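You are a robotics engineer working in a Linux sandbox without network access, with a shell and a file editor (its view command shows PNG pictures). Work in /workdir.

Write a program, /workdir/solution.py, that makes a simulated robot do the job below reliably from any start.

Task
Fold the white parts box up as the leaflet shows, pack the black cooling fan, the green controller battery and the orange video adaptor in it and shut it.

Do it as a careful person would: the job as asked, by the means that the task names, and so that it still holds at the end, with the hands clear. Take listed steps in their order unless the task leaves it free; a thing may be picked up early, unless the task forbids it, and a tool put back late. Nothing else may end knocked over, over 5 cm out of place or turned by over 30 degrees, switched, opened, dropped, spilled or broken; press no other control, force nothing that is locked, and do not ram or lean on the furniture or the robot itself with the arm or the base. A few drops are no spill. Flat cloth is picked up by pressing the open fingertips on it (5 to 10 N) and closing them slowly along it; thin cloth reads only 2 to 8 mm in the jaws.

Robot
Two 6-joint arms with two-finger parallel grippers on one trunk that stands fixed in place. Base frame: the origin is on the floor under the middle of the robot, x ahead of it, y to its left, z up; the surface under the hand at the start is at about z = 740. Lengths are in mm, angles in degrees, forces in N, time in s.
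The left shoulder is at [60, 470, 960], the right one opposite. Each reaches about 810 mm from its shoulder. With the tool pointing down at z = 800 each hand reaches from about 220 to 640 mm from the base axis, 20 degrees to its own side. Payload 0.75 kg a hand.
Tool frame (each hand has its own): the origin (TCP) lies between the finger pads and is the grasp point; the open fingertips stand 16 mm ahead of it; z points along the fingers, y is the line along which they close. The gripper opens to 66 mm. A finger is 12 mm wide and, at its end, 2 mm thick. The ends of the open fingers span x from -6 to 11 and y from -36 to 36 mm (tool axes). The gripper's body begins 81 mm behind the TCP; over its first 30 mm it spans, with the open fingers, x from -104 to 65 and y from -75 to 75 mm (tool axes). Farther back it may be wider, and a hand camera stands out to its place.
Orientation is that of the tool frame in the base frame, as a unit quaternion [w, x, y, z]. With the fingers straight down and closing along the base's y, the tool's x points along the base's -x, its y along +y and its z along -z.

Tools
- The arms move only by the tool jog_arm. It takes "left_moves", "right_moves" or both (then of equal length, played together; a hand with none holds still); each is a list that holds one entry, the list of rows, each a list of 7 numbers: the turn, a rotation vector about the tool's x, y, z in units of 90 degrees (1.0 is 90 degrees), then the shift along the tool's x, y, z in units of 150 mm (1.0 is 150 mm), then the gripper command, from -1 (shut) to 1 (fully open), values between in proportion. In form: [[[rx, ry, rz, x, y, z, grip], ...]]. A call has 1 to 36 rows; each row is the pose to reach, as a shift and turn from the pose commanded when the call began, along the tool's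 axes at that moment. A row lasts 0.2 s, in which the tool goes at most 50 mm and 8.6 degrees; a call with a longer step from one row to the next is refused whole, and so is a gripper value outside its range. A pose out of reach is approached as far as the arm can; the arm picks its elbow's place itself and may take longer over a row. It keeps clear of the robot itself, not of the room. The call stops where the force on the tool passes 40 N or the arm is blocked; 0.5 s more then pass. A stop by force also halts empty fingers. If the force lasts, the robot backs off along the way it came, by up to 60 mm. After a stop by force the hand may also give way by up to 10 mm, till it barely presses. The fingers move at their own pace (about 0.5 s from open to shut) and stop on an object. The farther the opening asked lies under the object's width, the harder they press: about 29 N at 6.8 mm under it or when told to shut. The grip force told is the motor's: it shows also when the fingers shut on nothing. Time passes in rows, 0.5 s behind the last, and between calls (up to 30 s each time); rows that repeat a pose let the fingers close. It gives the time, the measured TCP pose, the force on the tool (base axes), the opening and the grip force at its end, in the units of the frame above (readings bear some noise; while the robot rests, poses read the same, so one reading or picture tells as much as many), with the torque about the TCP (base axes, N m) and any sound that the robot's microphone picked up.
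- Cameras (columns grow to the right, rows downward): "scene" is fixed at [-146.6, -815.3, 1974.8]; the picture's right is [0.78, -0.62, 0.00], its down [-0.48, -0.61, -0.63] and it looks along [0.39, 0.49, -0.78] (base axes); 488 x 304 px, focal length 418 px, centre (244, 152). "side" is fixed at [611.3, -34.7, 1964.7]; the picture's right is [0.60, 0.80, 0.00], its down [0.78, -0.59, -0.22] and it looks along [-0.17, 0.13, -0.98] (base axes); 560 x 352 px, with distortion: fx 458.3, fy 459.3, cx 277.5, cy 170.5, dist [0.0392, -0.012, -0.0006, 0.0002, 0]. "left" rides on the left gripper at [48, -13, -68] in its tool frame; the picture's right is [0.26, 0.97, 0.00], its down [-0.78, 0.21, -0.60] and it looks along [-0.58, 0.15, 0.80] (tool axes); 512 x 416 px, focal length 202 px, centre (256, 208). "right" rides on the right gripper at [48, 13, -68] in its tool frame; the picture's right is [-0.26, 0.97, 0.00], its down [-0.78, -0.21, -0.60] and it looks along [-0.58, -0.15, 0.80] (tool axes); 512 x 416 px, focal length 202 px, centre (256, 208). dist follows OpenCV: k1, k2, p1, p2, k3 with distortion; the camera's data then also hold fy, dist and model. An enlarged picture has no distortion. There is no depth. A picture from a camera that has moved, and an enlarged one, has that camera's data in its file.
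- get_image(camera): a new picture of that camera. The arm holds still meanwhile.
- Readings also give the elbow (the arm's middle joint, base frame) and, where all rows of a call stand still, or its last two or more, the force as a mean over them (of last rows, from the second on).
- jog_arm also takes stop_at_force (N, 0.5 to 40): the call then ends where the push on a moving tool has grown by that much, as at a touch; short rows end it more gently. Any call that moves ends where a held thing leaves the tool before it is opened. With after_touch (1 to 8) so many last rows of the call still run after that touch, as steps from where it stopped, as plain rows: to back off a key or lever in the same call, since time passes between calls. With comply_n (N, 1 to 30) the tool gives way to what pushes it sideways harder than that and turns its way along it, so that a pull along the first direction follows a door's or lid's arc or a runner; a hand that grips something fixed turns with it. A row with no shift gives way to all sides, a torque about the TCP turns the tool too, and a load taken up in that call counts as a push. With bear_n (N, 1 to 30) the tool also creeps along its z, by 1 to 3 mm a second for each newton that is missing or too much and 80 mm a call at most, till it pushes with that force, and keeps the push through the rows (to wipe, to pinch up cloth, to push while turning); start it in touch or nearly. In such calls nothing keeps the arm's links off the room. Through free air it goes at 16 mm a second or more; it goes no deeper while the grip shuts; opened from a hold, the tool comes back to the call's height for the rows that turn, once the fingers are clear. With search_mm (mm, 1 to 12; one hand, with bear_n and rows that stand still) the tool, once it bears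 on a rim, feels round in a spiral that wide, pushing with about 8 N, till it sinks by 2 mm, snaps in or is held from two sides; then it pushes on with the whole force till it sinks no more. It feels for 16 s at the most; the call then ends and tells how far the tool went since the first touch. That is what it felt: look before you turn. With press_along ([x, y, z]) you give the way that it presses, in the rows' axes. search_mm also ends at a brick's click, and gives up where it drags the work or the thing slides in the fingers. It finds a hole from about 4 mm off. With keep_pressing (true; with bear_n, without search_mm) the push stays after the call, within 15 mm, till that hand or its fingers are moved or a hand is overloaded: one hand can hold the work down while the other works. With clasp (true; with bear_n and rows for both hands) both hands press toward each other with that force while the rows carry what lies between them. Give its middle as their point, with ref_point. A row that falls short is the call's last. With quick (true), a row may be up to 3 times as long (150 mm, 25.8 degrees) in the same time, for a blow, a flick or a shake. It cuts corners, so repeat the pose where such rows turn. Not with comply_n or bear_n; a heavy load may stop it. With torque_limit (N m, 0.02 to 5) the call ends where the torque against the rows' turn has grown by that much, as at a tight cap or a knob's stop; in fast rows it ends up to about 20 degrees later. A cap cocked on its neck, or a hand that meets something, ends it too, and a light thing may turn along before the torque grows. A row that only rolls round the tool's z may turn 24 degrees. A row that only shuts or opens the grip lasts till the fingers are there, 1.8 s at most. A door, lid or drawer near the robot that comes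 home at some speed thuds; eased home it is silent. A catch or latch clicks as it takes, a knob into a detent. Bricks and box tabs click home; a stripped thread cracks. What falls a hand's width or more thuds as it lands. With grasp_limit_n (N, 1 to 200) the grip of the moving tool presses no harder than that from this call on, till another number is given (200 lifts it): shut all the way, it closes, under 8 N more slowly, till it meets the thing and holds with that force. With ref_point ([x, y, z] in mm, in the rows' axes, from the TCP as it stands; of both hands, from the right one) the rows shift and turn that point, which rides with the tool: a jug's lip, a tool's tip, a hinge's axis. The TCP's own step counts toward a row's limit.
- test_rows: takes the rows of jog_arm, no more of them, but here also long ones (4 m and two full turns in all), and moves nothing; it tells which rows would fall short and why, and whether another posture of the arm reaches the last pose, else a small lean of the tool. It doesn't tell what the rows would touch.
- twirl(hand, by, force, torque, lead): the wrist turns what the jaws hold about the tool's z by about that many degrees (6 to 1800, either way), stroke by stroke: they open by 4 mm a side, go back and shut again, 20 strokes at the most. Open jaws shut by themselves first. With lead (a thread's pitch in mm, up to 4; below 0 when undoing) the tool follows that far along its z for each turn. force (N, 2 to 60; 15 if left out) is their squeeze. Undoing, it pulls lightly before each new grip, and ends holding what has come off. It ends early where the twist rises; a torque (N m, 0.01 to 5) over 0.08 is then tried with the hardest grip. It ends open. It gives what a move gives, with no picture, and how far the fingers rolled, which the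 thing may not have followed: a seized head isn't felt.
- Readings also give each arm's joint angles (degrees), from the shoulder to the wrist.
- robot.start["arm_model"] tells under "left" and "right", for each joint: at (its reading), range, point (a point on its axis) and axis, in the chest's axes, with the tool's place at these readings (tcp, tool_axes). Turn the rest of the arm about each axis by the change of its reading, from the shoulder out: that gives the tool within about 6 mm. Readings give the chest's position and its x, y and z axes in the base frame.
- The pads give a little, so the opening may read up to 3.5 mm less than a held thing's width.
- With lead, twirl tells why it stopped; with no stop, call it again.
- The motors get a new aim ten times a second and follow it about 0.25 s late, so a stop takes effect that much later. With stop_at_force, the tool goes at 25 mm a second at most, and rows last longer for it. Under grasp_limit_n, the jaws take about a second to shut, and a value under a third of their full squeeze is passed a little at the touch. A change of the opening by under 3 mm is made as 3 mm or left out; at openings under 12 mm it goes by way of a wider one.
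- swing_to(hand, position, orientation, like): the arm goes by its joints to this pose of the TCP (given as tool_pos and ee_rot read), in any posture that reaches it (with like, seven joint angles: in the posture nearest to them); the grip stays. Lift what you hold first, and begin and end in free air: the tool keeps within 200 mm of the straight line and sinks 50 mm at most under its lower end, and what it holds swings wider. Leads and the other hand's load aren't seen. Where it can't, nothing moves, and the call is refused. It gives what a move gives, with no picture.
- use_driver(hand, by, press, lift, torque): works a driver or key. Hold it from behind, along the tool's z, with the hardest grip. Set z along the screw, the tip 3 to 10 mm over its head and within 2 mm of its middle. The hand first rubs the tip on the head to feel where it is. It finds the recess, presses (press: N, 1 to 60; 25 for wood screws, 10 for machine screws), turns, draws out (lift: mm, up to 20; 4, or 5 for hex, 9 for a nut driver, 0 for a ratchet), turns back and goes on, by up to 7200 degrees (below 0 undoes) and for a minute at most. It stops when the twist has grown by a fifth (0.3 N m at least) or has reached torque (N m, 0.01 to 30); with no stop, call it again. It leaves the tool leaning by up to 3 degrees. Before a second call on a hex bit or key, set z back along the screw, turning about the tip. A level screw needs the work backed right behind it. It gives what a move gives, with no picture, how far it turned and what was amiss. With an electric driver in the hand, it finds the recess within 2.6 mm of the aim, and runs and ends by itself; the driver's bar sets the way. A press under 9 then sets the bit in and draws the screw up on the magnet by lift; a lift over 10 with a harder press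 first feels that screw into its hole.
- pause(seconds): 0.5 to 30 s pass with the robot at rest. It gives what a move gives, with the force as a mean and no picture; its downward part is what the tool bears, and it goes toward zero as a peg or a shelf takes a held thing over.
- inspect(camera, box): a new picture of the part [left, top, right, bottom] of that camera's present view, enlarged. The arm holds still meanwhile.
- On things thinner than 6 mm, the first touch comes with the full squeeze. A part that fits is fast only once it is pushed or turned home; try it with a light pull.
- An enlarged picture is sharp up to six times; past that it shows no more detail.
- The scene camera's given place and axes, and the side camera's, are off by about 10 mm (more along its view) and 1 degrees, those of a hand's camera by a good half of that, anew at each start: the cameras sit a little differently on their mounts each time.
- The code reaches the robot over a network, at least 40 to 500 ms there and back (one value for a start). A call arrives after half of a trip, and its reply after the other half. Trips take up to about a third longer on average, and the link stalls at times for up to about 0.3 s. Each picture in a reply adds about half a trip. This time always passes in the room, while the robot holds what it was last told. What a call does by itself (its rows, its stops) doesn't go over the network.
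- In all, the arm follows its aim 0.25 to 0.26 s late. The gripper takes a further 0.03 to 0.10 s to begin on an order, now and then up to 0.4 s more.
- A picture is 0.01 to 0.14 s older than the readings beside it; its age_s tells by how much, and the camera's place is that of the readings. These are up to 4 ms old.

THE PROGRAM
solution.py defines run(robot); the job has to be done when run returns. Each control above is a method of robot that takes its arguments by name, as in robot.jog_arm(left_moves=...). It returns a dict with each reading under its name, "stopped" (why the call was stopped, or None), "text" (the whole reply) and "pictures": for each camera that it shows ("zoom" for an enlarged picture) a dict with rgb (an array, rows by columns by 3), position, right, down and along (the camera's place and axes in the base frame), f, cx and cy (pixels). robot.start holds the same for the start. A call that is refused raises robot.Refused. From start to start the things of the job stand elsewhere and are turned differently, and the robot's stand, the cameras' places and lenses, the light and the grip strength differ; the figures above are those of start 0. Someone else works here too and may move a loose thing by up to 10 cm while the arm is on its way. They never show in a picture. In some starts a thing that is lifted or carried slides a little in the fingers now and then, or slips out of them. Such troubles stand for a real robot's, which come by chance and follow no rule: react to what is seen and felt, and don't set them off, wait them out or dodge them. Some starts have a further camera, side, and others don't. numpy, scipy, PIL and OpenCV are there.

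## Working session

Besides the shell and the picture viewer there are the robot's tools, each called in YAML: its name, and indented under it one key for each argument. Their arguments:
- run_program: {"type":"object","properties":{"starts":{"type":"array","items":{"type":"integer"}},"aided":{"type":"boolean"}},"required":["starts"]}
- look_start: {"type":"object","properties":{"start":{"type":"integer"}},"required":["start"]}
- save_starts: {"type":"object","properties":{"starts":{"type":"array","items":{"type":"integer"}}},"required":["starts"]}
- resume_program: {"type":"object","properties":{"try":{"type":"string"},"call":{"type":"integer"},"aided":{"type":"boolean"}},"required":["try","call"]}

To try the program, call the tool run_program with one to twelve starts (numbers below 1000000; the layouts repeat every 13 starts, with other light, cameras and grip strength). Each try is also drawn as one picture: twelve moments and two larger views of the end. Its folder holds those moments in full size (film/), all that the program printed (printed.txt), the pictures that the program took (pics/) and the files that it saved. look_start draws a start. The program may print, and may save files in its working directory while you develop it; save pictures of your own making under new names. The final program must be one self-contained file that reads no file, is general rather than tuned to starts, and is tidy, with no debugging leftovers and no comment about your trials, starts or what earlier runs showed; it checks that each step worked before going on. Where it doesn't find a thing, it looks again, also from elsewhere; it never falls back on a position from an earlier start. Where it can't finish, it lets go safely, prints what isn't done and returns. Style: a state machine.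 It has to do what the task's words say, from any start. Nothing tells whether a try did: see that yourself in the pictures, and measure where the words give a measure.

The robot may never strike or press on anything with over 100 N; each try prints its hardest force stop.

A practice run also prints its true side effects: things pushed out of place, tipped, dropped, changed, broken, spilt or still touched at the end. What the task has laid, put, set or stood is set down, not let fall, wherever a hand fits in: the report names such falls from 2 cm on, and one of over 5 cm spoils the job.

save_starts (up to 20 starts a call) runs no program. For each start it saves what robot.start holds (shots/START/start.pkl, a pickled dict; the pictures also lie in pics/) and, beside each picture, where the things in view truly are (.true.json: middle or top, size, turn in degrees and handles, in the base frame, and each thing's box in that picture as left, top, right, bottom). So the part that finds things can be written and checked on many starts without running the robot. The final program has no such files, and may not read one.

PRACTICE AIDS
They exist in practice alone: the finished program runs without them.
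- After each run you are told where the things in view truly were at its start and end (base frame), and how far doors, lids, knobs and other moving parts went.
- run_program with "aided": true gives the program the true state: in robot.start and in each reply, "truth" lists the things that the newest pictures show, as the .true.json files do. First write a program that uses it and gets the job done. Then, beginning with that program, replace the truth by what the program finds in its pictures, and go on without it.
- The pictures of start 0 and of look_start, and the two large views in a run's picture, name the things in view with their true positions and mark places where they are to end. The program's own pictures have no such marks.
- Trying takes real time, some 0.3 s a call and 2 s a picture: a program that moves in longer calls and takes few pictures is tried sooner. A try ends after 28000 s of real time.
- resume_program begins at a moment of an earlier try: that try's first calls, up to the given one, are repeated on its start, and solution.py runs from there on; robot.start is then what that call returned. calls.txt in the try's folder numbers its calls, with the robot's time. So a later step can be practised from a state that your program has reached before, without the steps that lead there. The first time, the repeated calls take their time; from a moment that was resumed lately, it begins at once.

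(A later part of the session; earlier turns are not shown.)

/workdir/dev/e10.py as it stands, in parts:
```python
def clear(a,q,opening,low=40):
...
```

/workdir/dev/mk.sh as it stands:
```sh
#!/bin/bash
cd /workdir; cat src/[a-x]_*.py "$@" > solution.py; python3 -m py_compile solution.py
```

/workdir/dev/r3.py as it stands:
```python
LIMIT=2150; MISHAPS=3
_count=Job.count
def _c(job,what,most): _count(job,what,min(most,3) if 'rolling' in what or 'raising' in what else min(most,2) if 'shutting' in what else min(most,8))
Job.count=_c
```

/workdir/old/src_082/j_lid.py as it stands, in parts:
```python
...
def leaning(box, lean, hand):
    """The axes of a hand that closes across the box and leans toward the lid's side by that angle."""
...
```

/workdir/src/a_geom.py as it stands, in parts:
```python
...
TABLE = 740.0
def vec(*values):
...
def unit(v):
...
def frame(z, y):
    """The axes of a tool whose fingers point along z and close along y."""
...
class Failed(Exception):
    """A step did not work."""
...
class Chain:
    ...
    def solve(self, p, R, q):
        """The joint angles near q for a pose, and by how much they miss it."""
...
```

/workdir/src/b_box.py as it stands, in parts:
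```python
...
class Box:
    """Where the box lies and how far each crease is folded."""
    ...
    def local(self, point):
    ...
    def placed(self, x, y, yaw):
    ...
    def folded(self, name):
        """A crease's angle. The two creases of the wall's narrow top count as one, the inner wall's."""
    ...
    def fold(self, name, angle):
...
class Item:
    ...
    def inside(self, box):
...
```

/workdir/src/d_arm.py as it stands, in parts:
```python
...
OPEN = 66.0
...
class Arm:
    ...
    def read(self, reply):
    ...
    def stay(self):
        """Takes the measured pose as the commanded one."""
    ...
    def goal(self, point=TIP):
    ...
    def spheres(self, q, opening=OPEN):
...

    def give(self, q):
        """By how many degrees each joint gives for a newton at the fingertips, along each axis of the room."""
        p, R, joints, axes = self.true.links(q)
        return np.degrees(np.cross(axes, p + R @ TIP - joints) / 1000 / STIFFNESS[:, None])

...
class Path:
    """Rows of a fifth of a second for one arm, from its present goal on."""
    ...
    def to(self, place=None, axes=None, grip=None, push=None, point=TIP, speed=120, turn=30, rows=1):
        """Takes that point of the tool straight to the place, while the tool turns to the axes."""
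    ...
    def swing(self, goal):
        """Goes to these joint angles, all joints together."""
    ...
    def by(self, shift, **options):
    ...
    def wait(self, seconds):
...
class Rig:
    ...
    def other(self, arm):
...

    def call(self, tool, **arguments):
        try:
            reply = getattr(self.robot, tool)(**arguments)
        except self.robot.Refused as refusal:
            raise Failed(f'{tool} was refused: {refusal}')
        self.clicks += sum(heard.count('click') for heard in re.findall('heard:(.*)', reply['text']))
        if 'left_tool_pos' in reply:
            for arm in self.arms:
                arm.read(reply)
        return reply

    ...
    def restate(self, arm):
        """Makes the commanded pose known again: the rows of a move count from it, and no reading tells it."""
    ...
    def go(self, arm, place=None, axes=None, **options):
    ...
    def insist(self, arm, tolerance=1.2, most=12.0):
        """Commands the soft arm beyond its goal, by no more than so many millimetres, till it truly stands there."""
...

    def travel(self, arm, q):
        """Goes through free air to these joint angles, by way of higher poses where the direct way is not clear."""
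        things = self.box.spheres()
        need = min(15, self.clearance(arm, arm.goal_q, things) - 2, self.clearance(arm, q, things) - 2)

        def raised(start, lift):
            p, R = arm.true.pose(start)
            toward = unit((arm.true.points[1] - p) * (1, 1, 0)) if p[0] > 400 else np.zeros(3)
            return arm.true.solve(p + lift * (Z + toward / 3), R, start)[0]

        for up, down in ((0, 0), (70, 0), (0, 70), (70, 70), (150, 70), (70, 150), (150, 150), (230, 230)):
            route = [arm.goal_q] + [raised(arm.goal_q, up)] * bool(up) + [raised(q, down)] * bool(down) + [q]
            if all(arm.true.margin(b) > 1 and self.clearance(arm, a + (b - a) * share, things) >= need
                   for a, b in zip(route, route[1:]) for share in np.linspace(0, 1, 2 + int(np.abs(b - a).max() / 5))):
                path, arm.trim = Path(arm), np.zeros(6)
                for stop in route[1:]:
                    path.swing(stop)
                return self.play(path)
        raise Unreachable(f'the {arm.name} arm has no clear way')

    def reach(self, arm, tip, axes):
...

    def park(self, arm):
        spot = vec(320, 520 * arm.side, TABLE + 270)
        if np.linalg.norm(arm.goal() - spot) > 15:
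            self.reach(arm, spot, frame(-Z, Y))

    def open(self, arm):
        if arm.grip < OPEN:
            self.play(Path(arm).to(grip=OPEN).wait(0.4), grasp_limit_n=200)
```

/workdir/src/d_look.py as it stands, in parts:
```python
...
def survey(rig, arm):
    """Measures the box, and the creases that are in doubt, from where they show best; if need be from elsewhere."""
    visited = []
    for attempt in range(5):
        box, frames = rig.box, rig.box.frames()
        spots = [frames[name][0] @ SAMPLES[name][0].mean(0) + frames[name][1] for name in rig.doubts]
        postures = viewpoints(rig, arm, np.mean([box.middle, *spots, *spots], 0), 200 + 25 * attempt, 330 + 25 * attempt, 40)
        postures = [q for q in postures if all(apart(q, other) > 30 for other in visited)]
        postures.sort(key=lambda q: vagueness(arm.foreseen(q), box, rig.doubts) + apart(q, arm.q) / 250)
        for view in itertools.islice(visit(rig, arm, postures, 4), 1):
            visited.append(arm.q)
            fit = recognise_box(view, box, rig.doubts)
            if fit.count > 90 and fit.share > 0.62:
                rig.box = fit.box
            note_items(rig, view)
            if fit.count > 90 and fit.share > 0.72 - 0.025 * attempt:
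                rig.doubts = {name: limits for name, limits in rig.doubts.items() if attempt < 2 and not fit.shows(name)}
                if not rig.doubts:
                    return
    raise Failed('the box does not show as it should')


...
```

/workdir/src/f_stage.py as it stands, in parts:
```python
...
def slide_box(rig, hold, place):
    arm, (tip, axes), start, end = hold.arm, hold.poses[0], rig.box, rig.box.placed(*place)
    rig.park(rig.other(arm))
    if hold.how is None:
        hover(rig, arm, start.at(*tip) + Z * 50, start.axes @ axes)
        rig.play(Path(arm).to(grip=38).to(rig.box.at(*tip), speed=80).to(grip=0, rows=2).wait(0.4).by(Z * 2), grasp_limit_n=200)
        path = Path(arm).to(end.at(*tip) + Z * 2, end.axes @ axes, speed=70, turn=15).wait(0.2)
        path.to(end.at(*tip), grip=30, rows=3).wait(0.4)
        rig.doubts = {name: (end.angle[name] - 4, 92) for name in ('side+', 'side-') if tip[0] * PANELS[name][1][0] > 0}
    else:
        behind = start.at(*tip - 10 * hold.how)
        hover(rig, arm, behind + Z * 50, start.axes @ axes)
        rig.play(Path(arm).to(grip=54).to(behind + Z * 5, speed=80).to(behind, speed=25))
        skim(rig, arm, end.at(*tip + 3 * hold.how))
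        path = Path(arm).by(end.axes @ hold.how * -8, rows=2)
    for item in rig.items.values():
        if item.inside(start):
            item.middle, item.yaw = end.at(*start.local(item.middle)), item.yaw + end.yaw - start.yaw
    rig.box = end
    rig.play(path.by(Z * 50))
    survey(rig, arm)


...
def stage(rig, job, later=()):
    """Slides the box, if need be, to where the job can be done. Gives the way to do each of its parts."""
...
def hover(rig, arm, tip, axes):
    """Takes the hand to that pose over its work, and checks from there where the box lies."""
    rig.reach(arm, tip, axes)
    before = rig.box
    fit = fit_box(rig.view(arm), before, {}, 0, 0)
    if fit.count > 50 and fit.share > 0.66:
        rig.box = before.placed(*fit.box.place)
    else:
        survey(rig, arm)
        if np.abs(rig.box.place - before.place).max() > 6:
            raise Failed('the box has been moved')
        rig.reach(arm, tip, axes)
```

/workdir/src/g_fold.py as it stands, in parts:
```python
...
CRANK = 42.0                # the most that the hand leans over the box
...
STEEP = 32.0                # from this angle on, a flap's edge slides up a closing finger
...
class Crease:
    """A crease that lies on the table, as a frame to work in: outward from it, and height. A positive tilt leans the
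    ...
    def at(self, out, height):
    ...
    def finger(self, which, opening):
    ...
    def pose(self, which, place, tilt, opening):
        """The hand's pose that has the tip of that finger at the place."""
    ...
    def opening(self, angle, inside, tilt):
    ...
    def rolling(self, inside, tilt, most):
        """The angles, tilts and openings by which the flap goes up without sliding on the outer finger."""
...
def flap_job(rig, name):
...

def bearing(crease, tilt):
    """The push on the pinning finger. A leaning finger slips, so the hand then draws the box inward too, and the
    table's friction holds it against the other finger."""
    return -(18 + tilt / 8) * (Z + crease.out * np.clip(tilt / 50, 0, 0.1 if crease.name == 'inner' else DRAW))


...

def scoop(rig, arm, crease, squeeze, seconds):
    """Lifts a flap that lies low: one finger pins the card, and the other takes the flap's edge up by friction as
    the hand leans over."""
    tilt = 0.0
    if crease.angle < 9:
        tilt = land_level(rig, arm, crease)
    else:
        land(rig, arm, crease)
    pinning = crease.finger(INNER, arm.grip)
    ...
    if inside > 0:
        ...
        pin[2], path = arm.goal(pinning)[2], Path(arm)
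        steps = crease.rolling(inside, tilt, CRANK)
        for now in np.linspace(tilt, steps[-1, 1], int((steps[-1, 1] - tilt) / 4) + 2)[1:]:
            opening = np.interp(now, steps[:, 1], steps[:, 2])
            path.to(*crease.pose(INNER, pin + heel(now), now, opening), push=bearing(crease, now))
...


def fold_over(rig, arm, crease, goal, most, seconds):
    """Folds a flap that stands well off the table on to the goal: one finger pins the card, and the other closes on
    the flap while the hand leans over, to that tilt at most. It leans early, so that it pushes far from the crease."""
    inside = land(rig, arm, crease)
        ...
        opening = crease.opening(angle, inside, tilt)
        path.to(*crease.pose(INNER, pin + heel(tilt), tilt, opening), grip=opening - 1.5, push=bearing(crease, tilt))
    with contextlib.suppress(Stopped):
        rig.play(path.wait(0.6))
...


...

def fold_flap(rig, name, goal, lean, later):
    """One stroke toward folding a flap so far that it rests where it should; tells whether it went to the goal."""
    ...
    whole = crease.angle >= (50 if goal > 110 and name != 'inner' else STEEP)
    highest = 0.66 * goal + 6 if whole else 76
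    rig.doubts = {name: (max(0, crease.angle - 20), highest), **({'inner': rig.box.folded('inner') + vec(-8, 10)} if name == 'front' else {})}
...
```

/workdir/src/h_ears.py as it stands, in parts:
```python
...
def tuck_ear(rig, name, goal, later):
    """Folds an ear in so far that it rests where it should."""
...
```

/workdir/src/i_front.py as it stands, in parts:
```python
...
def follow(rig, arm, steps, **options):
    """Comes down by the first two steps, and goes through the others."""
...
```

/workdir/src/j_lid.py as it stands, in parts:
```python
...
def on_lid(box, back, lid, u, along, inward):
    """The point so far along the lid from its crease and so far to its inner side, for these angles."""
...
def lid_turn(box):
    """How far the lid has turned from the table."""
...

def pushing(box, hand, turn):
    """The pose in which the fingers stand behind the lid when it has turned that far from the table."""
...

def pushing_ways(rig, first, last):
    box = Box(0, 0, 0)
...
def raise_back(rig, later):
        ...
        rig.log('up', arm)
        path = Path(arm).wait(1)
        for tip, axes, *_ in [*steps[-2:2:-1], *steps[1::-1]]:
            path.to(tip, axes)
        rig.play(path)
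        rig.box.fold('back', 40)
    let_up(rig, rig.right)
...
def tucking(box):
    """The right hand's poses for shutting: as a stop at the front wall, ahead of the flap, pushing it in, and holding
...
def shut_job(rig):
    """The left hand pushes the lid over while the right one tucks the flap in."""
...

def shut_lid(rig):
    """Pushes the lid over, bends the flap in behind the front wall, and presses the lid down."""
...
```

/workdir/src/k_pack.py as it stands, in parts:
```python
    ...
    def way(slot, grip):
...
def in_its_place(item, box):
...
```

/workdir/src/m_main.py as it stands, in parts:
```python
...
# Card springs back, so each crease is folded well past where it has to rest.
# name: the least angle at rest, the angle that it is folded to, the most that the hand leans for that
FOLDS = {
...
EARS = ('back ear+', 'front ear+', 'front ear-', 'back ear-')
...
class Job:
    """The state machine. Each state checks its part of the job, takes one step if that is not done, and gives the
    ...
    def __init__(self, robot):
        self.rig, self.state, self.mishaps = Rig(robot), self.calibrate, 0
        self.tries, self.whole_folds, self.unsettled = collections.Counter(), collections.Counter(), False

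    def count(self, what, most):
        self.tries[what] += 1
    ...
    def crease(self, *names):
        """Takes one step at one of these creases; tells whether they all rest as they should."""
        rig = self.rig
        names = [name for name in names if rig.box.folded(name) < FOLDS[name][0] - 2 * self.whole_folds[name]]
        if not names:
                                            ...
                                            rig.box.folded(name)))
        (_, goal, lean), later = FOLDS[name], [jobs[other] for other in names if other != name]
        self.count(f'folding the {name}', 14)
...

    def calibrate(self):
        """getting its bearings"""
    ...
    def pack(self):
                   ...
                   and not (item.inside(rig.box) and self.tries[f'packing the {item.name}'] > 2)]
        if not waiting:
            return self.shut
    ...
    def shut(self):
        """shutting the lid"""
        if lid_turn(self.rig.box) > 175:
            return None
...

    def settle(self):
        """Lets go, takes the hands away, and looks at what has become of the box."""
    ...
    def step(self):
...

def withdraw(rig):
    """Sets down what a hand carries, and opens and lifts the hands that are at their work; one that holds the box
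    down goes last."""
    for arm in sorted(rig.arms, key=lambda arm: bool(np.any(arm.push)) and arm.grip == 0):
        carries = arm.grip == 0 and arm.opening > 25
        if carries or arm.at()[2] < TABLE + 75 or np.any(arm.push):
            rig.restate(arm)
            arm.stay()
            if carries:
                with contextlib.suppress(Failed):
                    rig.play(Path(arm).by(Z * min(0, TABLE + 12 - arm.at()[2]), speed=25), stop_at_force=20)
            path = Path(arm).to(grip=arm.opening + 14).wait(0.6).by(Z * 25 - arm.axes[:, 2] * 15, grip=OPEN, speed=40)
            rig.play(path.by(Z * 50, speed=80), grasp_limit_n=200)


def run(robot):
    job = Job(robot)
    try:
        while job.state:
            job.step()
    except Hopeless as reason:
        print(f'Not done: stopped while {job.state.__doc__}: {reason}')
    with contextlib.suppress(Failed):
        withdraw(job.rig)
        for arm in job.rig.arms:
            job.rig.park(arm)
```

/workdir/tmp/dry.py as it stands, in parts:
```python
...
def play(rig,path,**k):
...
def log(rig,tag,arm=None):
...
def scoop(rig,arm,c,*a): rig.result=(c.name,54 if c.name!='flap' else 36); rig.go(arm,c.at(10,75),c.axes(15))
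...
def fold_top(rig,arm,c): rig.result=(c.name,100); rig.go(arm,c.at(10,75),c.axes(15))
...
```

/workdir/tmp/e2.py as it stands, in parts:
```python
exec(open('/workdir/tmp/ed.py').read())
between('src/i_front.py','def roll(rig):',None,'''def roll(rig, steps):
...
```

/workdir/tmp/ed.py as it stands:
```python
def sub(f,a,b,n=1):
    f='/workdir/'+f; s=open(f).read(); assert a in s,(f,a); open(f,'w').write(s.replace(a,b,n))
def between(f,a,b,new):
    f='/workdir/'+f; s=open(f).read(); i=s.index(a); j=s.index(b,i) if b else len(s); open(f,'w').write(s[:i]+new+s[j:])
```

```bash
cd /workdir; cat > tmp/e1.py <<'E'
exec(open('/workdir/tmp/ed.py').read())
# folding
sub('src/g_fold.py','''def bearing(crease, tilt):
    """The push on the pinning finger. A leaning finger slips, so the hand then draws the box inward too, and the
    table's friction holds it against the other finger."""
    return -(18 + tilt / 8) *''','''def bearing(crease, tilt, extra=0.0):
    """The push on the pinning finger. A leaning finger slips, so the hand then draws the box inward too, and the
    table's friction holds it against the other finger."""
    return -(18 + tilt / 8 + extra) *''')
sub('src/g_fold.py','''def scoop(rig, arm, crease, squeeze, seconds):
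    """Lifts a flap that lies low: one finger pins the card, and the other takes the flap's edge up by friction as
    the hand leans over."""''','''def scoop(rig, arm, crease, most, squeeze, seconds):
    """Lifts a flap that lies low, to that angle at most: one finger pins the card, and the other takes the flap's edge
    up by friction as the hand leans over."""''')
sub('src/g_fold.py','''        steps = crease.rolling(inside, tilt, CRANK)
        for now''','''        steps = crease.rolling(inside, tilt, CRANK)
        path.to(grip=min(crease.opening(most, inside, steps[-1, 1]) - 3, steps[-1, 2] - 8))
        for now''')
sub('src/g_fold.py','''def fold_over(rig, arm, crease, goal, most, seconds):
    """Folds a flap that stands well off the table on to the goal: one finger pins the card, and the other closes on
    the flap while the hand leans over, to that tilt at most. It leans early, so that it pushes far from the crease."""''',
'''def fold_over(rig, arm, crease, extra, goal, most, seconds):
    """Folds a flap that stands well off the table on to the goal: one finger pins the card, with that extra force, and
    the other closes on the flap while the hand leans over, to that tilt at most. It leans early, so that it pushes far
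    from the crease."""''')
sub('src/g_fold.py','''grip=opening - 1.5, push=bearing(crease, tilt))''','''grip=opening - 1.5,
                push=bearing(crease, tilt, extra * min(1, 0.4 + tilt / most)))''')
between('src/g_fold.py','def fold_flap(',None,'''def fold_flap(rig, name, goal, lean, later, earlier):
    """One stroke toward folding a flap so far that it rests where it should; tells whether it went to the goal.
    earlier: its angles before the earlier strokes. Each stroke pins harder, and one that is stuck is scooped anew."""
    (arm, hand, *_), = stage(rig, flap_job(rig, name), later)
    rig.park(rig.other(arm))
    crease = Crease(rig.box, name, hand)
    hover(rig, arm, crease.at(10, 95), crease.axes(0))
    crease = Crease(rig.box.placed(*rig.box.place), name, hand)
    rig.log(f'--- {name} {arm.name} {hand} at {crease.angle:.0f}')
    stuck = name != 'inner' and len(earlier) in (3, 5, 7) and crease.angle < min(earlier[-2] + 4, 47)
    low = crease.angle < STEEP or stuck
    whole = not low and crease.angle >= (50 if goal > 110 and name != 'inner' else STEEP)
    highest = 0.66 * goal + 6 if whole else 82
    rig.doubts = {name: (max(0, crease.angle - 20), highest)}
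    if name == 'front':
        rig.doubts['inner'] = rig.box.folded('inner') + vec(-8, 10)
    if low:
        scoop(rig, arm, crease, np.clip(goal, 108, 130), *((11, 1) if crease.angle < 9 else (8, 4)))
    elif name == 'inner':
        fold_top(rig, arm, crease)
    else:
        fold_over(rig, arm, crease, 4 * min(len(earlier), 3), *((goal, lean, 2) if whole else (105, 24, 1)))
    if name == 'inner':
        rig.box.angle['top'] = 58.0 if whole else crease.angle / 7
    rig.box.fold(name, crease.angle + 20 if low else highest - 18 if whole else 58)
    survey(rig, arm)
    return whole
''')
# job
between('src/m_main.py','# name: the least angle at rest','EARS =','''# name: the least angle at rest, what is let off that for each whole fold that falls short, the angle that it is folded
# to, and the most that the hand leans for that
FOLDS = {
    'side+': (81, 2, 149, CRANK), 'side-': (81, 2, 149, CRANK),
    'front ear+': (74, 2, 149, None), 'front ear-': (74, 2, 149, None),
    'back ear+': (80, 1, 153, None), 'back ear-': (80, 1, 153, None),
    'inner': (90, 2, 175, None), 'front': (45, 2, 93, 34),
    'wing+': (85, 0.5, 151, CRANK), 'wing-': (85, 0.5, 153, CRANK), 'flap': (50, 2, 105, 24),
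}
''')
sub('src/m_main.py','''        self.tries, self.whole_folds, self.unsettled = collections.Counter(), collections.Counter(), False
''','''        self.tries, self.whole_folds, self.unsettled = collections.Counter(), collections.Counter(), False
        self.earlier = {name: [] for name in FOLDS}
''')
sub('src/m_main.py','''FOLDS[name][0] - 2 * self.whole_folds[name]]''','''FOLDS[name][0] - FOLDS[name][1] * self.whole_folds[name]]''')
between('src/m_main.py','        (_, goal, lean), later =','    def calibrate(self):','''        (*_, goal, lean), later = FOLDS[name], [jobs[other] for other in names if other != name]
        more, angle = min(2, self.whole_folds[name]), rig.box.folded(name)
        self.count(f'folding the {name}', 14)
        if name in EARS:
            tuck_ear(rig, name, goal + more, later)
            self.whole_folds[name] += rig.box.folded(name) > 50
        else:
            self.whole_folds[name] += fold_flap(rig, name, goal + 3 * more, lean, later, self.earlier[name])
            self.earlier[name].append(angle)
        return False

    def unpacked(self):
        """The things that do not lie in the box as they should."""
        box = self.rig.box
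        return [item for item in self.rig.items.values() if not in_its_place(item, box)
                and not (item.inside(box) and self.tries[f'packing the {item.name}'] > 2)]

''')
between('src/m_main.py','        rig = self.rig\n        waiting = [item','        if not waiting:','''        rig, waiting = self.rig, self.unpacked()
''')
between('src/m_main.py','        if lid_turn(self.rig.box) > 175:','    def settle','''        box = self.rig.box
        if 172 < lid_turn(box) < 192 and box.angle['back'] > 75:
            return None
        if not all(item.inside(box) for item in self.rig.items.values()):
            return self.pack
        self.count('shutting the lid', 4)
        shut_lid(self.rig)
        return self.shut

''')
between('src/m_main.py','def withdraw(rig):',None,'''def withdraw(rig):
    """Sets down what a hand carries, and opens and lifts the hands that are at their work; one that holds the box
    down goes last."""
    for arm in sorted(rig.arms, key=lambda arm: bool(np.any(arm.push)) and arm.grip == 0):
        carries = arm.grip == 0 and arm.opening > 25
        if carries or arm.at()[2] < TABLE + 115 or np.any(arm.push):
            rig.restate(arm)
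            arm.stay()
            if carries:
                with contextlib.suppress(Failed):
                    rig.play(Path(arm).by(Z * min(0, TABLE + 12 - arm.at()[2]), speed=25), stop_at_force=20)
            path = Path(arm).to(grip=arm.opening + 14).wait(0.6)
            with contextlib.suppress(Unreachable):
                path.by(Z * 25 - arm.axes[:, 2] * 15, grip=OPEN, speed=40)
            rig.play(path.swing(arm.raised(path.q, 50)), grasp_limit_n=200)


def run(robot):
    job = Job(robot)
    try:
        while job.state:
            job.step()
    except Hopeless as reason:
        print(f'Not done: stopped while {job.state.__doc__}: {reason}')
        with contextlib.suppress(Failed):
            withdraw(job.rig)
    for arm in job.rig.arms:
        with contextlib.suppress(Failed):
            job.rig.park(arm)
''')
# arm
sub('src/d_arm.py','''    def give(self, q):''','''    def raised(self, q, lift):
        """The joint angles that hold the hand about that much higher, and nearer the shoulder if it is far out."""
        p, R = self.true.pose(q)
        toward = unit((self.true.points[1] - p) * (1, 1, 0)) if p[0] > 400 else np.zeros(3)
        return self.true.solve(p + lift * (Z + toward / 3), R, q)[0]

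    def give(self, q):''')
between('src/d_arm.py','\n        def raised(start, lift):','        for up, down in','')
sub('src/d_arm.py','[raised(arm.goal_q, up)] * bool(up) + [raised(q, down)] * bool(down)','[arm.raised(arm.goal_q, up)] * bool(up) + [arm.raised(q, down)] * bool(down)')
sub('src/d_arm.py','''    def travel(self, arm, q):
        """Goes through free air to these joint angles, by way of higher poses where the direct way is not clear."""
        things = self.box.spheres()
        need =''','''    def travel(self, arm, q, least_lift=0):
        """Goes through free air to these joint angles, by way of higher poses where the direct way is not clear.
        With least_lift, the hand first rises that far, whatever of the box is in its way."""
        if least_lift:
            self.play(Path(arm).swing(arm.raised(arm.goal_q, least_lift)))
        things = self.box.spheres()
        need =''') if False else None
between('src/d_arm.py','    def park(self, arm):','    def open(self','''    def park(self, arm):
        """Takes the hand out of the way. One that is hemmed in by the box first rises out of it."""
        spot = vec(320, 520 * arm.side, TABLE + 270)
        if np.linalg.norm(arm.goal() - spot) > 15:
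            try:
                self.reach(arm, spot, frame(-Z, Y))
            except Unreachable:
                self.play(Path(arm).swing(arm.raised(arm.goal_q, np.clip(TABLE + 220 - arm.goal()[2], 20, 120))))
                self.reach(arm, spot, frame(-Z, Y))

''')
sub('src/d_arm.py','''    def call(self, tool, **arguments):''','''    def adopt(self, box):
        """Takes that to be the box; the things in it have gone along."""
        for item in self.items.values():
            if item.inside(self.box):
                item.middle, item.yaw = box.at(*self.box.local(item.middle)), item.yaw + box.yaw - self.box.yaw
        self.box = box

    def call(self, tool, **arguments):''')
between('src/f_stage.py','    for item in rig.items.values():\n        if item.inside(start):','    rig.play(path.by(Z * 50))','    rig.adopt(end)\n')
sub('src/f_stage.py','rig.box = before.placed(*fit.box.place)','rig.adopt(before.placed(*fit.box.place))')
sub('src/d_look.py','rig.box = fit.box','rig.adopt(fit.box)')
# lid
between('src/j_lid.py','def pushing(box, hand, turn):','def pushing_ways','''def creased(box):
    """Whether the lid has been shut before; it then gives before the back wall does, unless it is pushed low."""
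    return box.angle['lid'] > 32


def pushing(box, hand, turn):
    """The pose in which the fingers stand behind the lid when it has turned that far from the table."""
    back, low = np.interp(turn, (0, 60, 100), (0, 60, 91)), 20 if creased(box) else 65
    along, inward = np.interp(turn, (50, 110, 164, 176), (105, low, low, 65)), np.interp(turn, (90, 170), (-6, -2))
    return on_lid(box, back, turn - back, 0, along, inward), leaning(box, np.interp(turn, (50, 120), (50, 35)), hand)


def push_steps(box, hand, last):
    """The steps that take the hand behind the lid and push it till it has turned that far from the table."""
    back, lid = box.angle['back'], box.angle['lid']
    first = min((91 if creased(box) else back) + lid, last)
    tip, axes = pushing(box, hand, first)
    rear = max(box.local(point)[1] for point in (tip, *(on_lid(box, back, lid, 0, along, 0) for along in (0, 143))))
    behind = box.at(0, rear + 22, tip[2] - TABLE - 12)
    poses = [(behind + Z * 90, axes), (behind, axes)]
    poses += [pushing(box, hand, turn) for turn in np.linspace(first, last, int((last - first) / 8) + 2)]
    return [(*pose, 50, np.zeros(3)) for pose in poses]


def let_back(rig, arm, steps):
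    """Goes back the way it pushed, so that the lid springs back gently."""
    path = Path(arm).wait(1)
    for tip, axes, *_ in [*steps[-2:2:-1], *steps[1::-1]]:
        path.to(tip, axes)
    rig.play(path)


''')
between('src/j_lid.py','        path = Path(arm).wait(1)\n        for tip, axes, *_ in [*steps[-2:2:-1], *steps[1::-1]]:\n            path.to(tip, axes)\n        rig.play(path)\n        rig.box.fold',"('back', 40)",'        let_back(rig, arm, steps)\n        rig.box.fold')
between('src/j_lid.py','def shut_lid(rig):',None,'''def tuck_flap(rig, hand):
    """The right hand bends the flap in behind the front wall and holds it there, till the left one has lowered the lid
    enough for it to stay."""
    (left, right), box, back = rig.arms, rig.box, rig.box.axes @ -Y
    _, ahead, (bent, _), (held, _) = tucking(box)
    rig.play(Path(right).by(back * 23 + Z * 5, speed=60).to(*ahead))
    for short in (14, 6, 0):
        rig.go(right, bent + back * short, speed=20)
        rig.insist(right)
        rig.log('flap', right)
    rig.go(left, *pushing(box, hand, 164), rows=3)
    rig.play(Path(right).to(held, speed=20).to(push=-8 * Z))
    rig.log('pinned', right)
    rig.play(Path(left).to(*pushing(box, hand, 168), rows=3).wait(0.4).to(*pushing(box, hand, 173), rows=3).wait(0.4))
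    rig.log('entered', left)
    right.trim = np.zeros(6)
    rig.play(Path(right).to(push=np.zeros(3)).by(back * 6 + Z * 3).by(back * 40).by(Z * 40))


def press_home(rig, arm, hand):
    """Presses the lid down, and lifts the hand off it; tells whether it went down to the walls."""
    for turn in range(176, 192, 2):
        rig.play(Path(arm).to(*pushing(rig.box, hand, turn), rows=2).wait(0.2))
        height = arm.at()[2] - TABLE
        rig.log(f'down {turn} {height:.1f}', arm)
        if height < 50 or (arm.at() - arm.goal())[2] > 14:
            break
    rig.play(Path(arm).wait(2).by(Z * 80, speed=50))
    return height < 54


def shut_lid(rig):
    """Pushes the lid over while the right hand keeps the box from sliding, tucks the flap in, and presses the lid down."""
    (left, right), ((_, hand, *_), _) = rig.arms, stage(rig, shut_job(rig))
    rig.log('--- shut')
    rig.park(left)
    stop, axes = tucking(rig.box)[0]
    hover(rig, right, stop + rig.box.axes @ (0, -35, 50), axes)
    stop, steps = tucking(rig.box)[0][0], push_steps(rig.box, hand, 159)
    rig.play(Path(right).to(stop + rig.box.axes @ (0, -15, 0), grip=50).to(stop, speed=40))
    rig.doubts = {'back': (30, 94), 'lid': (0, 98)}
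    follow(rig, left, steps, grasp_limit_n=200)
    rig.log('over', left)
    if np.linalg.norm(left.at() - left.goal()) > 16:
        let_back(rig, left, steps)
        rig.box.angle.update(back=47, lid=max(22, rig.box.angle['lid']))
        raise Failed('the lid is caught on its way')
    tuck_flap(rig, hand)
    if press_home(rig, left, hand):
        rig.box.angle.update(dict.fromkeys(('back', 'lid', 'flap', 'wing+', 'wing-'), 90))
    else:
        rig.box.angle.update(back=52, lid=45)
    rig.park(right)
    survey(rig, left)
''')
E
python3 tmp/e1.py; sed -n '/def travel/,/def open/p' src/d_arm.py; sed -n '/^def raise_back/,/^def tucking/p' src/j_lid.py; dev/mk.sh dev/r3.py; cat tmp/dry.py | head -60
```

```text
    def travel(self, arm, q):
        """Goes through free air to these joint angles, by way of higher poses where the direct way is not clear."""
        things = self.box.spheres()
        need = min(15, self.clearance(arm, arm.goal_q, things) - 2, self.clearance(arm, q, things) - 2)
        for up, down in ((0, 0), (70, 0), (0, 70), (70, 70), (150, 70), (70, 150), (150, 150), (230, 230)):
            route = [arm.goal_q] + [arm.raised(arm.goal_q, up)] * bool(up) + [arm.raised(q, down)] * bool(down) + [q]
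            if all(arm.true.margin(b) > 1 and self.clearance(arm, a + (b - a) * share, things) >= need
                   for a, b in zip(route, route[1:]) for share in np.linspace(0, 1, 2 + int(np.abs(b - a).max() / 5))):
                path, arm.trim = Path(arm), np.zeros(6)
                for stop in route[1:]:
                    path.swing(stop)
                return self.play(path)
        raise Unreachable(f'the {arm.name} arm has no clear way')

    def reach(self, arm, tip, axes):
        q = arm.posture(tip, axes)
        if q is None:
            raise Unreachable(f'the {arm.name} arm cannot reach {np.round(tip)}')
        self.travel(arm, q)

    def park(self, arm):
        """Takes the hand out of the way. One that is hemmed in by the box first rises out of it."""
        spot = vec(320, 520 * arm.side, TABLE + 270)
        if np.linalg.norm(arm.goal() - spot) > 15:
            try:
                self.reach(arm, spot, frame(-Z, Y))
            except Unreachable:
                self.play(Path(arm).swing(arm.raised(arm.goal_q, np.clip(TABLE + 220 - arm.goal()[2], 20, 120))))
                self.reach(arm, spot, frame(-Z, Y))

    def open(self, arm):
def raise_back(rig, later):
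    """Folds the back wall up, with the lid on it."""
    arm, (lifting, pushes, pinning) = rig.left, stage(rig, raise_job(rig), later)
    rig.log(f'--- raise {lifting.how} {pushes.how}')
    rig.park(rig.right)
    hover(rig, arm, *lift_steps(rig.box, *lifting.how)[0][:2])
    hold_down(rig, pinning, 17)
    if rig.box.angle['back'] < 12:
        rig.doubts = {'back': (0, 40)}
        follow(rig, arm, lift_steps(rig.box, *lifting.how), grasp_limit_n=8)
        rig.log('lifted', arm)
        rig.box.fold('back', 17)
        survey(rig, arm)
    if rig.box.angle['back'] >= 12:
        steps, rig.doubts = push_steps(rig.box, pushes.how, 102), {'back': (10, 64), 'lid': (-4, 20)}
        follow(rig, arm, steps, grasp_limit_n=200)
        rig.log('up', arm)
        let_back(rig, arm, steps)
        rig.box.fold('back', 40)
    let_up(rig, rig.right)
    rig.park(rig.right)
    survey(rig, arm)


def tucking(box):
import glob,os,sys,json,pickle,time,traceback
os.chdir('/workdir/tmp')
exec(''.join(open(f).read() for f in sorted(glob.glob('/workdir/src/[a-w]_*.py'))))
np.set_printoptions(precision=0,suppress=True,linewidth=200)
NAMES={'fan':'black cooling fan','battery':'green controller battery','adaptor':'orange video adaptor'}
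LAY={0:((400,-43,25),(548,32,-80),(495,-71,175))}
OUT=[]
class Fake:
    class Refused(Exception): pass
    def __init__(s,n): s.start=pickle.load(open(f'/workdir/shots/{n}/start.pkl','rb'))
def play(rig,path,**k):
    a=path.arm; o=rig.other(a)
    for q,g,p in path.rows[::2]:
        d=gap(a.spheres(q,g),o.spheres(o.goal_q,o.grip))
        if d<0: OUT.append(f'ARMGAP{d:.0f}'); break
    if path.rows: a.q,a.grip,a.push=path.rows[-1]; a.goal_q=a.q; a.opening=a.grip if a.grip>0 else getattr(rig,'width',2); rig.rows+=len(path.rows); a.force=-a.push; a.command=a.true.pose(a.q)
Rig.play=play; Rig.call=lambda *a,**k:None; Rig.restate=lambda *a:None; Rig.rows=0
Rig.view=lambda rig,arm:arm.foreseen(arm.q)
Rig.note=lambda rig,*a:OUT.append(' '.join(map(str,a))) if a[0]=='MISHAP' else None
def log(rig,tag,arm=None):
    if tag.startswith('---'): OUT.append(tag[4:].replace('left','L').replace('right','R'))
Rig.log=log; Rig.slip=lambda *a:None
def scoop(rig,arm,c,*a): rig.result=(c.name,54 if c.name!='flap' else 36); rig.go(arm,c.at(10,75),c.axes(15))
def fold_over(rig,arm,c,goal,*a): rig.result=(c.name,0.66*(goal-14)); rig.go(arm,c.at(10,75),c.axes(15))
def fit_box(view,box,doubts,*a):
    b=box.placed(*box.place); r=RIG.__dict__.pop('result',None)
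    if r: b.fold(*r)
    b.angle={k:np.float64(v) for k,v in b.angle.items()}
    f=Fit.__new__(Fit); f.box,f.count,f.share=b,200,0.9; f.shows=lambda n:True; return f
recognise_box=fit_box
def vagueness(view,box,doubts): return 0
def note_items(rig,view): return list(THINGS)
_ph=rock
def rock(rig,*a): _ph(rig,*a); rig.clicks=2
def fold_top(rig,arm,c): rig.result=(c.name,100); rig.go(arm,c.at(10,75),c.axes(15))
_carry=carry
def carry(rig,name,*a): rig.width=THINGS[name][1]; _carry(rig,name,*a); rig.width=2
_slide=slide_box
def slide_box(rig,hold,place): OUT.append(f"[{hold.arm.name[0].upper()}{'pinch' if hold.how is None else 'push'} {place}]"); _slide(rig,hold,place)
def one(n):
    global RIG
    OUT.clear(); job=Job(Fake(n)); RIG=rig=job.rig; T={}; t0=time.time()
    for f in glob.glob(f'/workdir/shots/{n}/pics/*.true.json'): T.update({t['name']:t for t in json.load(open(f))['things']})
    t=T['white parts box']; rig.box=Box(*t['centre'][:2],t['yaw']); rig.items={k:Item(k,*T[v]['centre'][:2],T[v]['yaw']) for k,v in NAMES.items()}
    for a in rig.arms: a.open_view.usable[:]=1; a.open_view.slope[:]=0
    rig.far_limit=max(620,rig.box.spheres()[:,0].max()+12,*[i.middle[0]+30 for i in rig.items.values()])
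    for a in reversed(rig.arms): rig.park(a)
    job.state=job.gather
    try:
        while job.state and job.mishaps<3: job.step()
        OUT.append('DONE' if not job.state else 'STUCK '+job.state.__name__)
    except Hopeless as e: OUT.append(f'HOPELESS {e}')
    except Exception: OUT.append(traceback.format_exc()[-700:])
    o=[x for i,x in enumerate(OUT) if VERB or not re.match(r'(side|front|back|inner|wing|flap)',x)]
    return f'{n}: {time.time()-t0:.0f}s '+'; '.join(o)
VERB=os.environ.get('V')
if __name__=='__main__':
    from multiprocessing import Pool
    with Pool(2) as p:
        for r in p.imap(one,[int(a) for a in sys.argv[1:]] or range(13)): print(r,flush=True)
```

```bash
cd /workdir; cat > tmp/e2.py <<'E'
exec(open('/workdir/tmp/ed.py').read())
sub('src/g_fold.py','''        path.to(grip=min(crease.opening(most, inside, steps[-1, 1]) - 3, steps[-1, 2] - 8))
''','''        path.grip = max(0, min(crease.opening(most, inside, steps[-1, 1]) - 3, steps[-1, 2] - 8))
''')
sub('src/g_fold.py','''scoop(rig, arm, crease, np.clip(goal, 108, 130), *((11, 1) if crease.angle < 9 else (8, 4)))''','''scoop(rig, arm, crease, *((180, 11, 1) if crease.angle < 9 else (np.clip(goal, 108, 130), 8, 4)))''')
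sub('tmp/dry.py','def fold_over(rig,arm,c,goal,*a)','def fold_over(rig,arm,c,extra,goal,*a)')
sub('dev/r3.py','LIMIT=2150; MISHAPS=3','LIMIT=2300; MISHAPS=4')
E
python3 tmp/e2.py; dev/mk.sh dev/r3.py; cat > tmp/t30.py <<'E'
import glob
exec(''.join(open(f).read() for f in sorted(glob.glob('/workdir/src/[a-w]_*.py'))))
for name,ang,most,ins in (('flap',29,108,25),('flap',29,108,20),('wing+',30,130,25),('side+',28,130,25),('front',20,108,18),('front',28,108,22),('inner',20,130,3.5),('inner',28,130,3.5),('flap',0,180,23),('inner',0,180,3)):
    b=Box(0,0,0)
    if name=='front': b.angle.update(top=58,inner=40)
    b.fold(name,ang); c=Crease(b,name); st=c.rolling(ins,0,CRANK)
    print(name,ang,st[-1].round(1),'target',round(c.opening(most,ins,st[-1,1])-3,1))
E
python3 tmp/t30.py; for s in 13 16 19 22; do grep -E -A8 -e "--- (front|inner|side.|wing.) (left|right) -?1 at (9|1[0-9]|2[0-9]|3[01])\b" runs/102_start$s/log.txt | grep -E "cranked" | sed -e 's/  */ /g' | cut -c1-130; done; OMP_NUM_THREADS=1 python3 tmp/dry.py 0 2 11 12 | cut -c1-100,900-
```

```text
flap 29 [109.  42.  32.] target 29.6
flap 29 [99.  42.  33.7] target 25.6
wing+ 30 [110.   42.   31.5] target 16.7
side+ 28 [98.  42.  42.2] target 16.7
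front 20 [78.  42.  48.2] target 26.9
front 28 [94.  42.  42.9] target 30.0
inner 20 [66.  42.  40.1] target 0.2
inner 28 [74.  42.  37.1] target 0.2
flap 0 [66.  42.  50.1] target -3.3
inner 0 [44.  42.  43.9] target -3.3
278s #101 cranked: [440, 240, 742] 10 side-=127 | l e[ 5. 9.8 -8.6] F[-4 2 4] w2.8 g11.5
394s #144 cranked: [403, 247, 741] 11 side+=137 front ear+=-5 back ear+=-5 | l e[-12. -1.1 -10.2] F[ 5 -3 13] w16.0 g4.8
669s #224 cranked: [382, 260, 741] -25 inner=57 | l e[ 0.1 0.5 -0.5] F[ 2 -5 23] w40.8 g5.0
701s #235 cranked: [382, 265, 741] -25 inner=73 | l e[ 0.3 0.9 -1.2] F[ 2 -4 21] w35.6 g5.7
828s #285 cranked: [393, 297, 741] -26 side-=76 front ear+=137 front ear-=129 back ear+=78 front=97 top=45 inner=33 | l e[ 0.5 2.3
1024s #361 cranked: [353, 56, 742] -16 wing-=126 | l e[ 2. 2.5 -6.4] F[-6 4 3] w2.4 g13.2
1193s #417 cranked: [346, 53, 742] 10 wing+=156 | l e[-10.4 0.6 -7.4] F[ 4 0 10] w10.0 g11.3
272s #97 cranked: [295, 178, 741] -13 side+=139 front ear+=-6 back ear+=-6 | l e[-9.4 2.4 -8.7] F[ 3 -3 11] w12.1 g5.9
461s #159 cranked: [426, 194, 742] 10 side-=125 | l e[ 7.2 11.3 -10.3] F[ 1 -1 2] w3.1 g9.4
795s #256 cranked: [453, 285, 742] -28 inner=58 | l e[ 1. 0.9 -1.5] F[-5 1 23] w40.3 g4.3
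831s #267 cranked: [454, 289, 742] -28 top=3 inner=73 | l e[ 0.4 0.5 -1.4] F[-4 -2 21] w34.7 g6.2
1028s #344 cranked: [462, 324, 741] -28 side+=82 side-=82 front ear+=109 front ear-=109 front=92 top=50 inner=36 | l e[ 1. 2.3 -1.
1433s #486 cranked: [422, 34, 742] -7 wing-=124 | l e[ 2.7 5.1 -7.1] F[-4 1 3] w3.1 g9.4
252s #109 cranked: [447, 327, 742] 5 side-=125 | l e[ 1.4 4.7 -6.7] F[-9 1 4] w3.4 g7.7
342s #144 cranked: [451, 329, 741] 5 side+=137 front ear+=-6 back ear+=-6 | l e[-9.7 -1.2 -8.1] F[ 3 0 14] w16.0 g4.9
609s #236 cranked: [428, 336, 741] -15 inner=58 | l e[ 0.3 0.2 -1. ] F[ 4 -5 20] w40.3 g4.9
639s #247 cranked: [427, 340, 742] -15 top=3 inner=75 | l e[ 0.2 -0.2 -1.6] F[ 3 -5 20] w35.7 g6.7
753s #295 cranked: [430, 368, 741] -15 side-=77 front ear+=133 front ear-=128 front=96 top=45 inner=34 | l e[ 0. 0.8 -1.4] F[-3 -6
950s #379 cranked: [393, -6, 741] -14 wing-=124 | l e[ 2.2 2.5 -4. ] F[-5 1 2] w3.8 g7.1
283s #122 cranked: [431, 186, 741] 170 side+=80 | l e[ 2.6 3.2 -3.1] F[-6 1 10] w31.0 g7.0
446s #185 cranked: [391, 193, 741] 180 side-=137 front ear-=-6 back ear-=-6 | l e[-11. -0.2 -9.3] F[ 4 0 14] w16.5 g5.3
689s #264 cranked: [355, 247, 741] -176 top=6 inner=58 | l e[ 0.2 0.1 -0.9] F[-4 5 21] w40.7 g6.7
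723s #275 cranked: [357, 243, 741] -176 inner=73 | l e[ 0.1 -0.2 -1.3] F[-2 5 19] w35.2 g5.3
846s #323 cranked: [361, 202, 741] -177 side+=79 side-=80 front ear+=112 front ear-=110 front=93 top=45 | l e[-0.2 -0.1 -1.4] F[-3
1166s #444 cranked: [357, 26, 742] -22 wing-=123 | l e[ 1.2 1.6 -5.7] F[-4 2 3] w3.5 g7.8
0: 15s carry battery L lean 40 skew 0 lift 26 to [ 330. -110.]; [Lpinch [405. 225. -25.]]; carry fan
2: 22s [Rpush [544. 300. 177.]]; [Lpush [495. 302. 177.]]; [Lpinch [450. 300. 195.]]; [Lpinch [405. 
11: 14s [Lpinch [405. 285. 190.]]; [Lpinch [390. 285. 180.]]; [Lpinch [315. 195. 280.]]; [Lpinch [39
12: 16s [Lpinch [435. 330. 195.]]; [Lpinch [420. 315. 185.]]; [Lpinch [405. 285. 205.]]; carry batte
```

```bash
cd /workdir; cat > tmp/e2.py <<'E'
exec(open('/workdir/tmp/ed.py').read())
sub('src/g_fold.py','(np.clip(goal, 108, 130), 8, 4)','(max(goal, 108), 8, 4)')
sub('src/g_fold.py','if whole else 82','if whole else 76')
sub('src/g_fold.py',"crease.angle + 20 if low else highest - 18 if whole else 58","crease.angle + 20 if low else highest - 18")
E
python3 tmp/e2.py; dev/mk.sh dev/r3.py; sed -n '/^def fold_flap/,$p' src/g_fold.py; cp -r src old/src_103
```

```text
def fold_flap(rig, name, goal, lean, later, earlier):
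    """One stroke toward folding a flap so far that it rests where it should; tells whether it went to the goal.
    earlier: its angles before the earlier strokes. Each stroke pins harder, and one that is stuck is scooped anew."""
    (arm, hand, *_), = stage(rig, flap_job(rig, name), later)
    rig.park(rig.other(arm))
    crease = Crease(rig.box, name, hand)
    hover(rig, arm, crease.at(10, 95), crease.axes(0))
    crease = Crease(rig.box.placed(*rig.box.place), name, hand)
    rig.log(f'--- {name} {arm.name} {hand} at {crease.angle:.0f}')
    stuck = name != 'inner' and len(earlier) in (3, 5, 7) and crease.angle < min(earlier[-2] + 4, 47)
    low = crease.angle < STEEP or stuck
    whole = not low and crease.angle >= (50 if goal > 110 and name != 'inner' else STEEP)
    highest = 0.66 * goal + 6 if whole else 76
    rig.doubts = {name: (max(0, crease.angle - 20), highest)}
    if name == 'front':
        rig.doubts['inner'] = rig.box.folded('inner') + vec(-8, 10)
    if low:
        scoop(rig, arm, crease, *((180, 11, 1) if crease.angle < 9 else (max(goal, 108), 8, 4)))
    elif name == 'inner':
        fold_top(rig, arm, crease)
    else:
        fold_over(rig, arm, crease, 4 * min(len(earlier), 3), *((goal, lean, 2) if whole else (105, 24, 1)))
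    if name == 'inner':
        rig.box.angle['top'] = 58.0 if whole else crease.angle / 7
    rig.box.fold(name, crease.angle + 20 if low else highest - 18)
    survey(rig, arm)
    return whole
```

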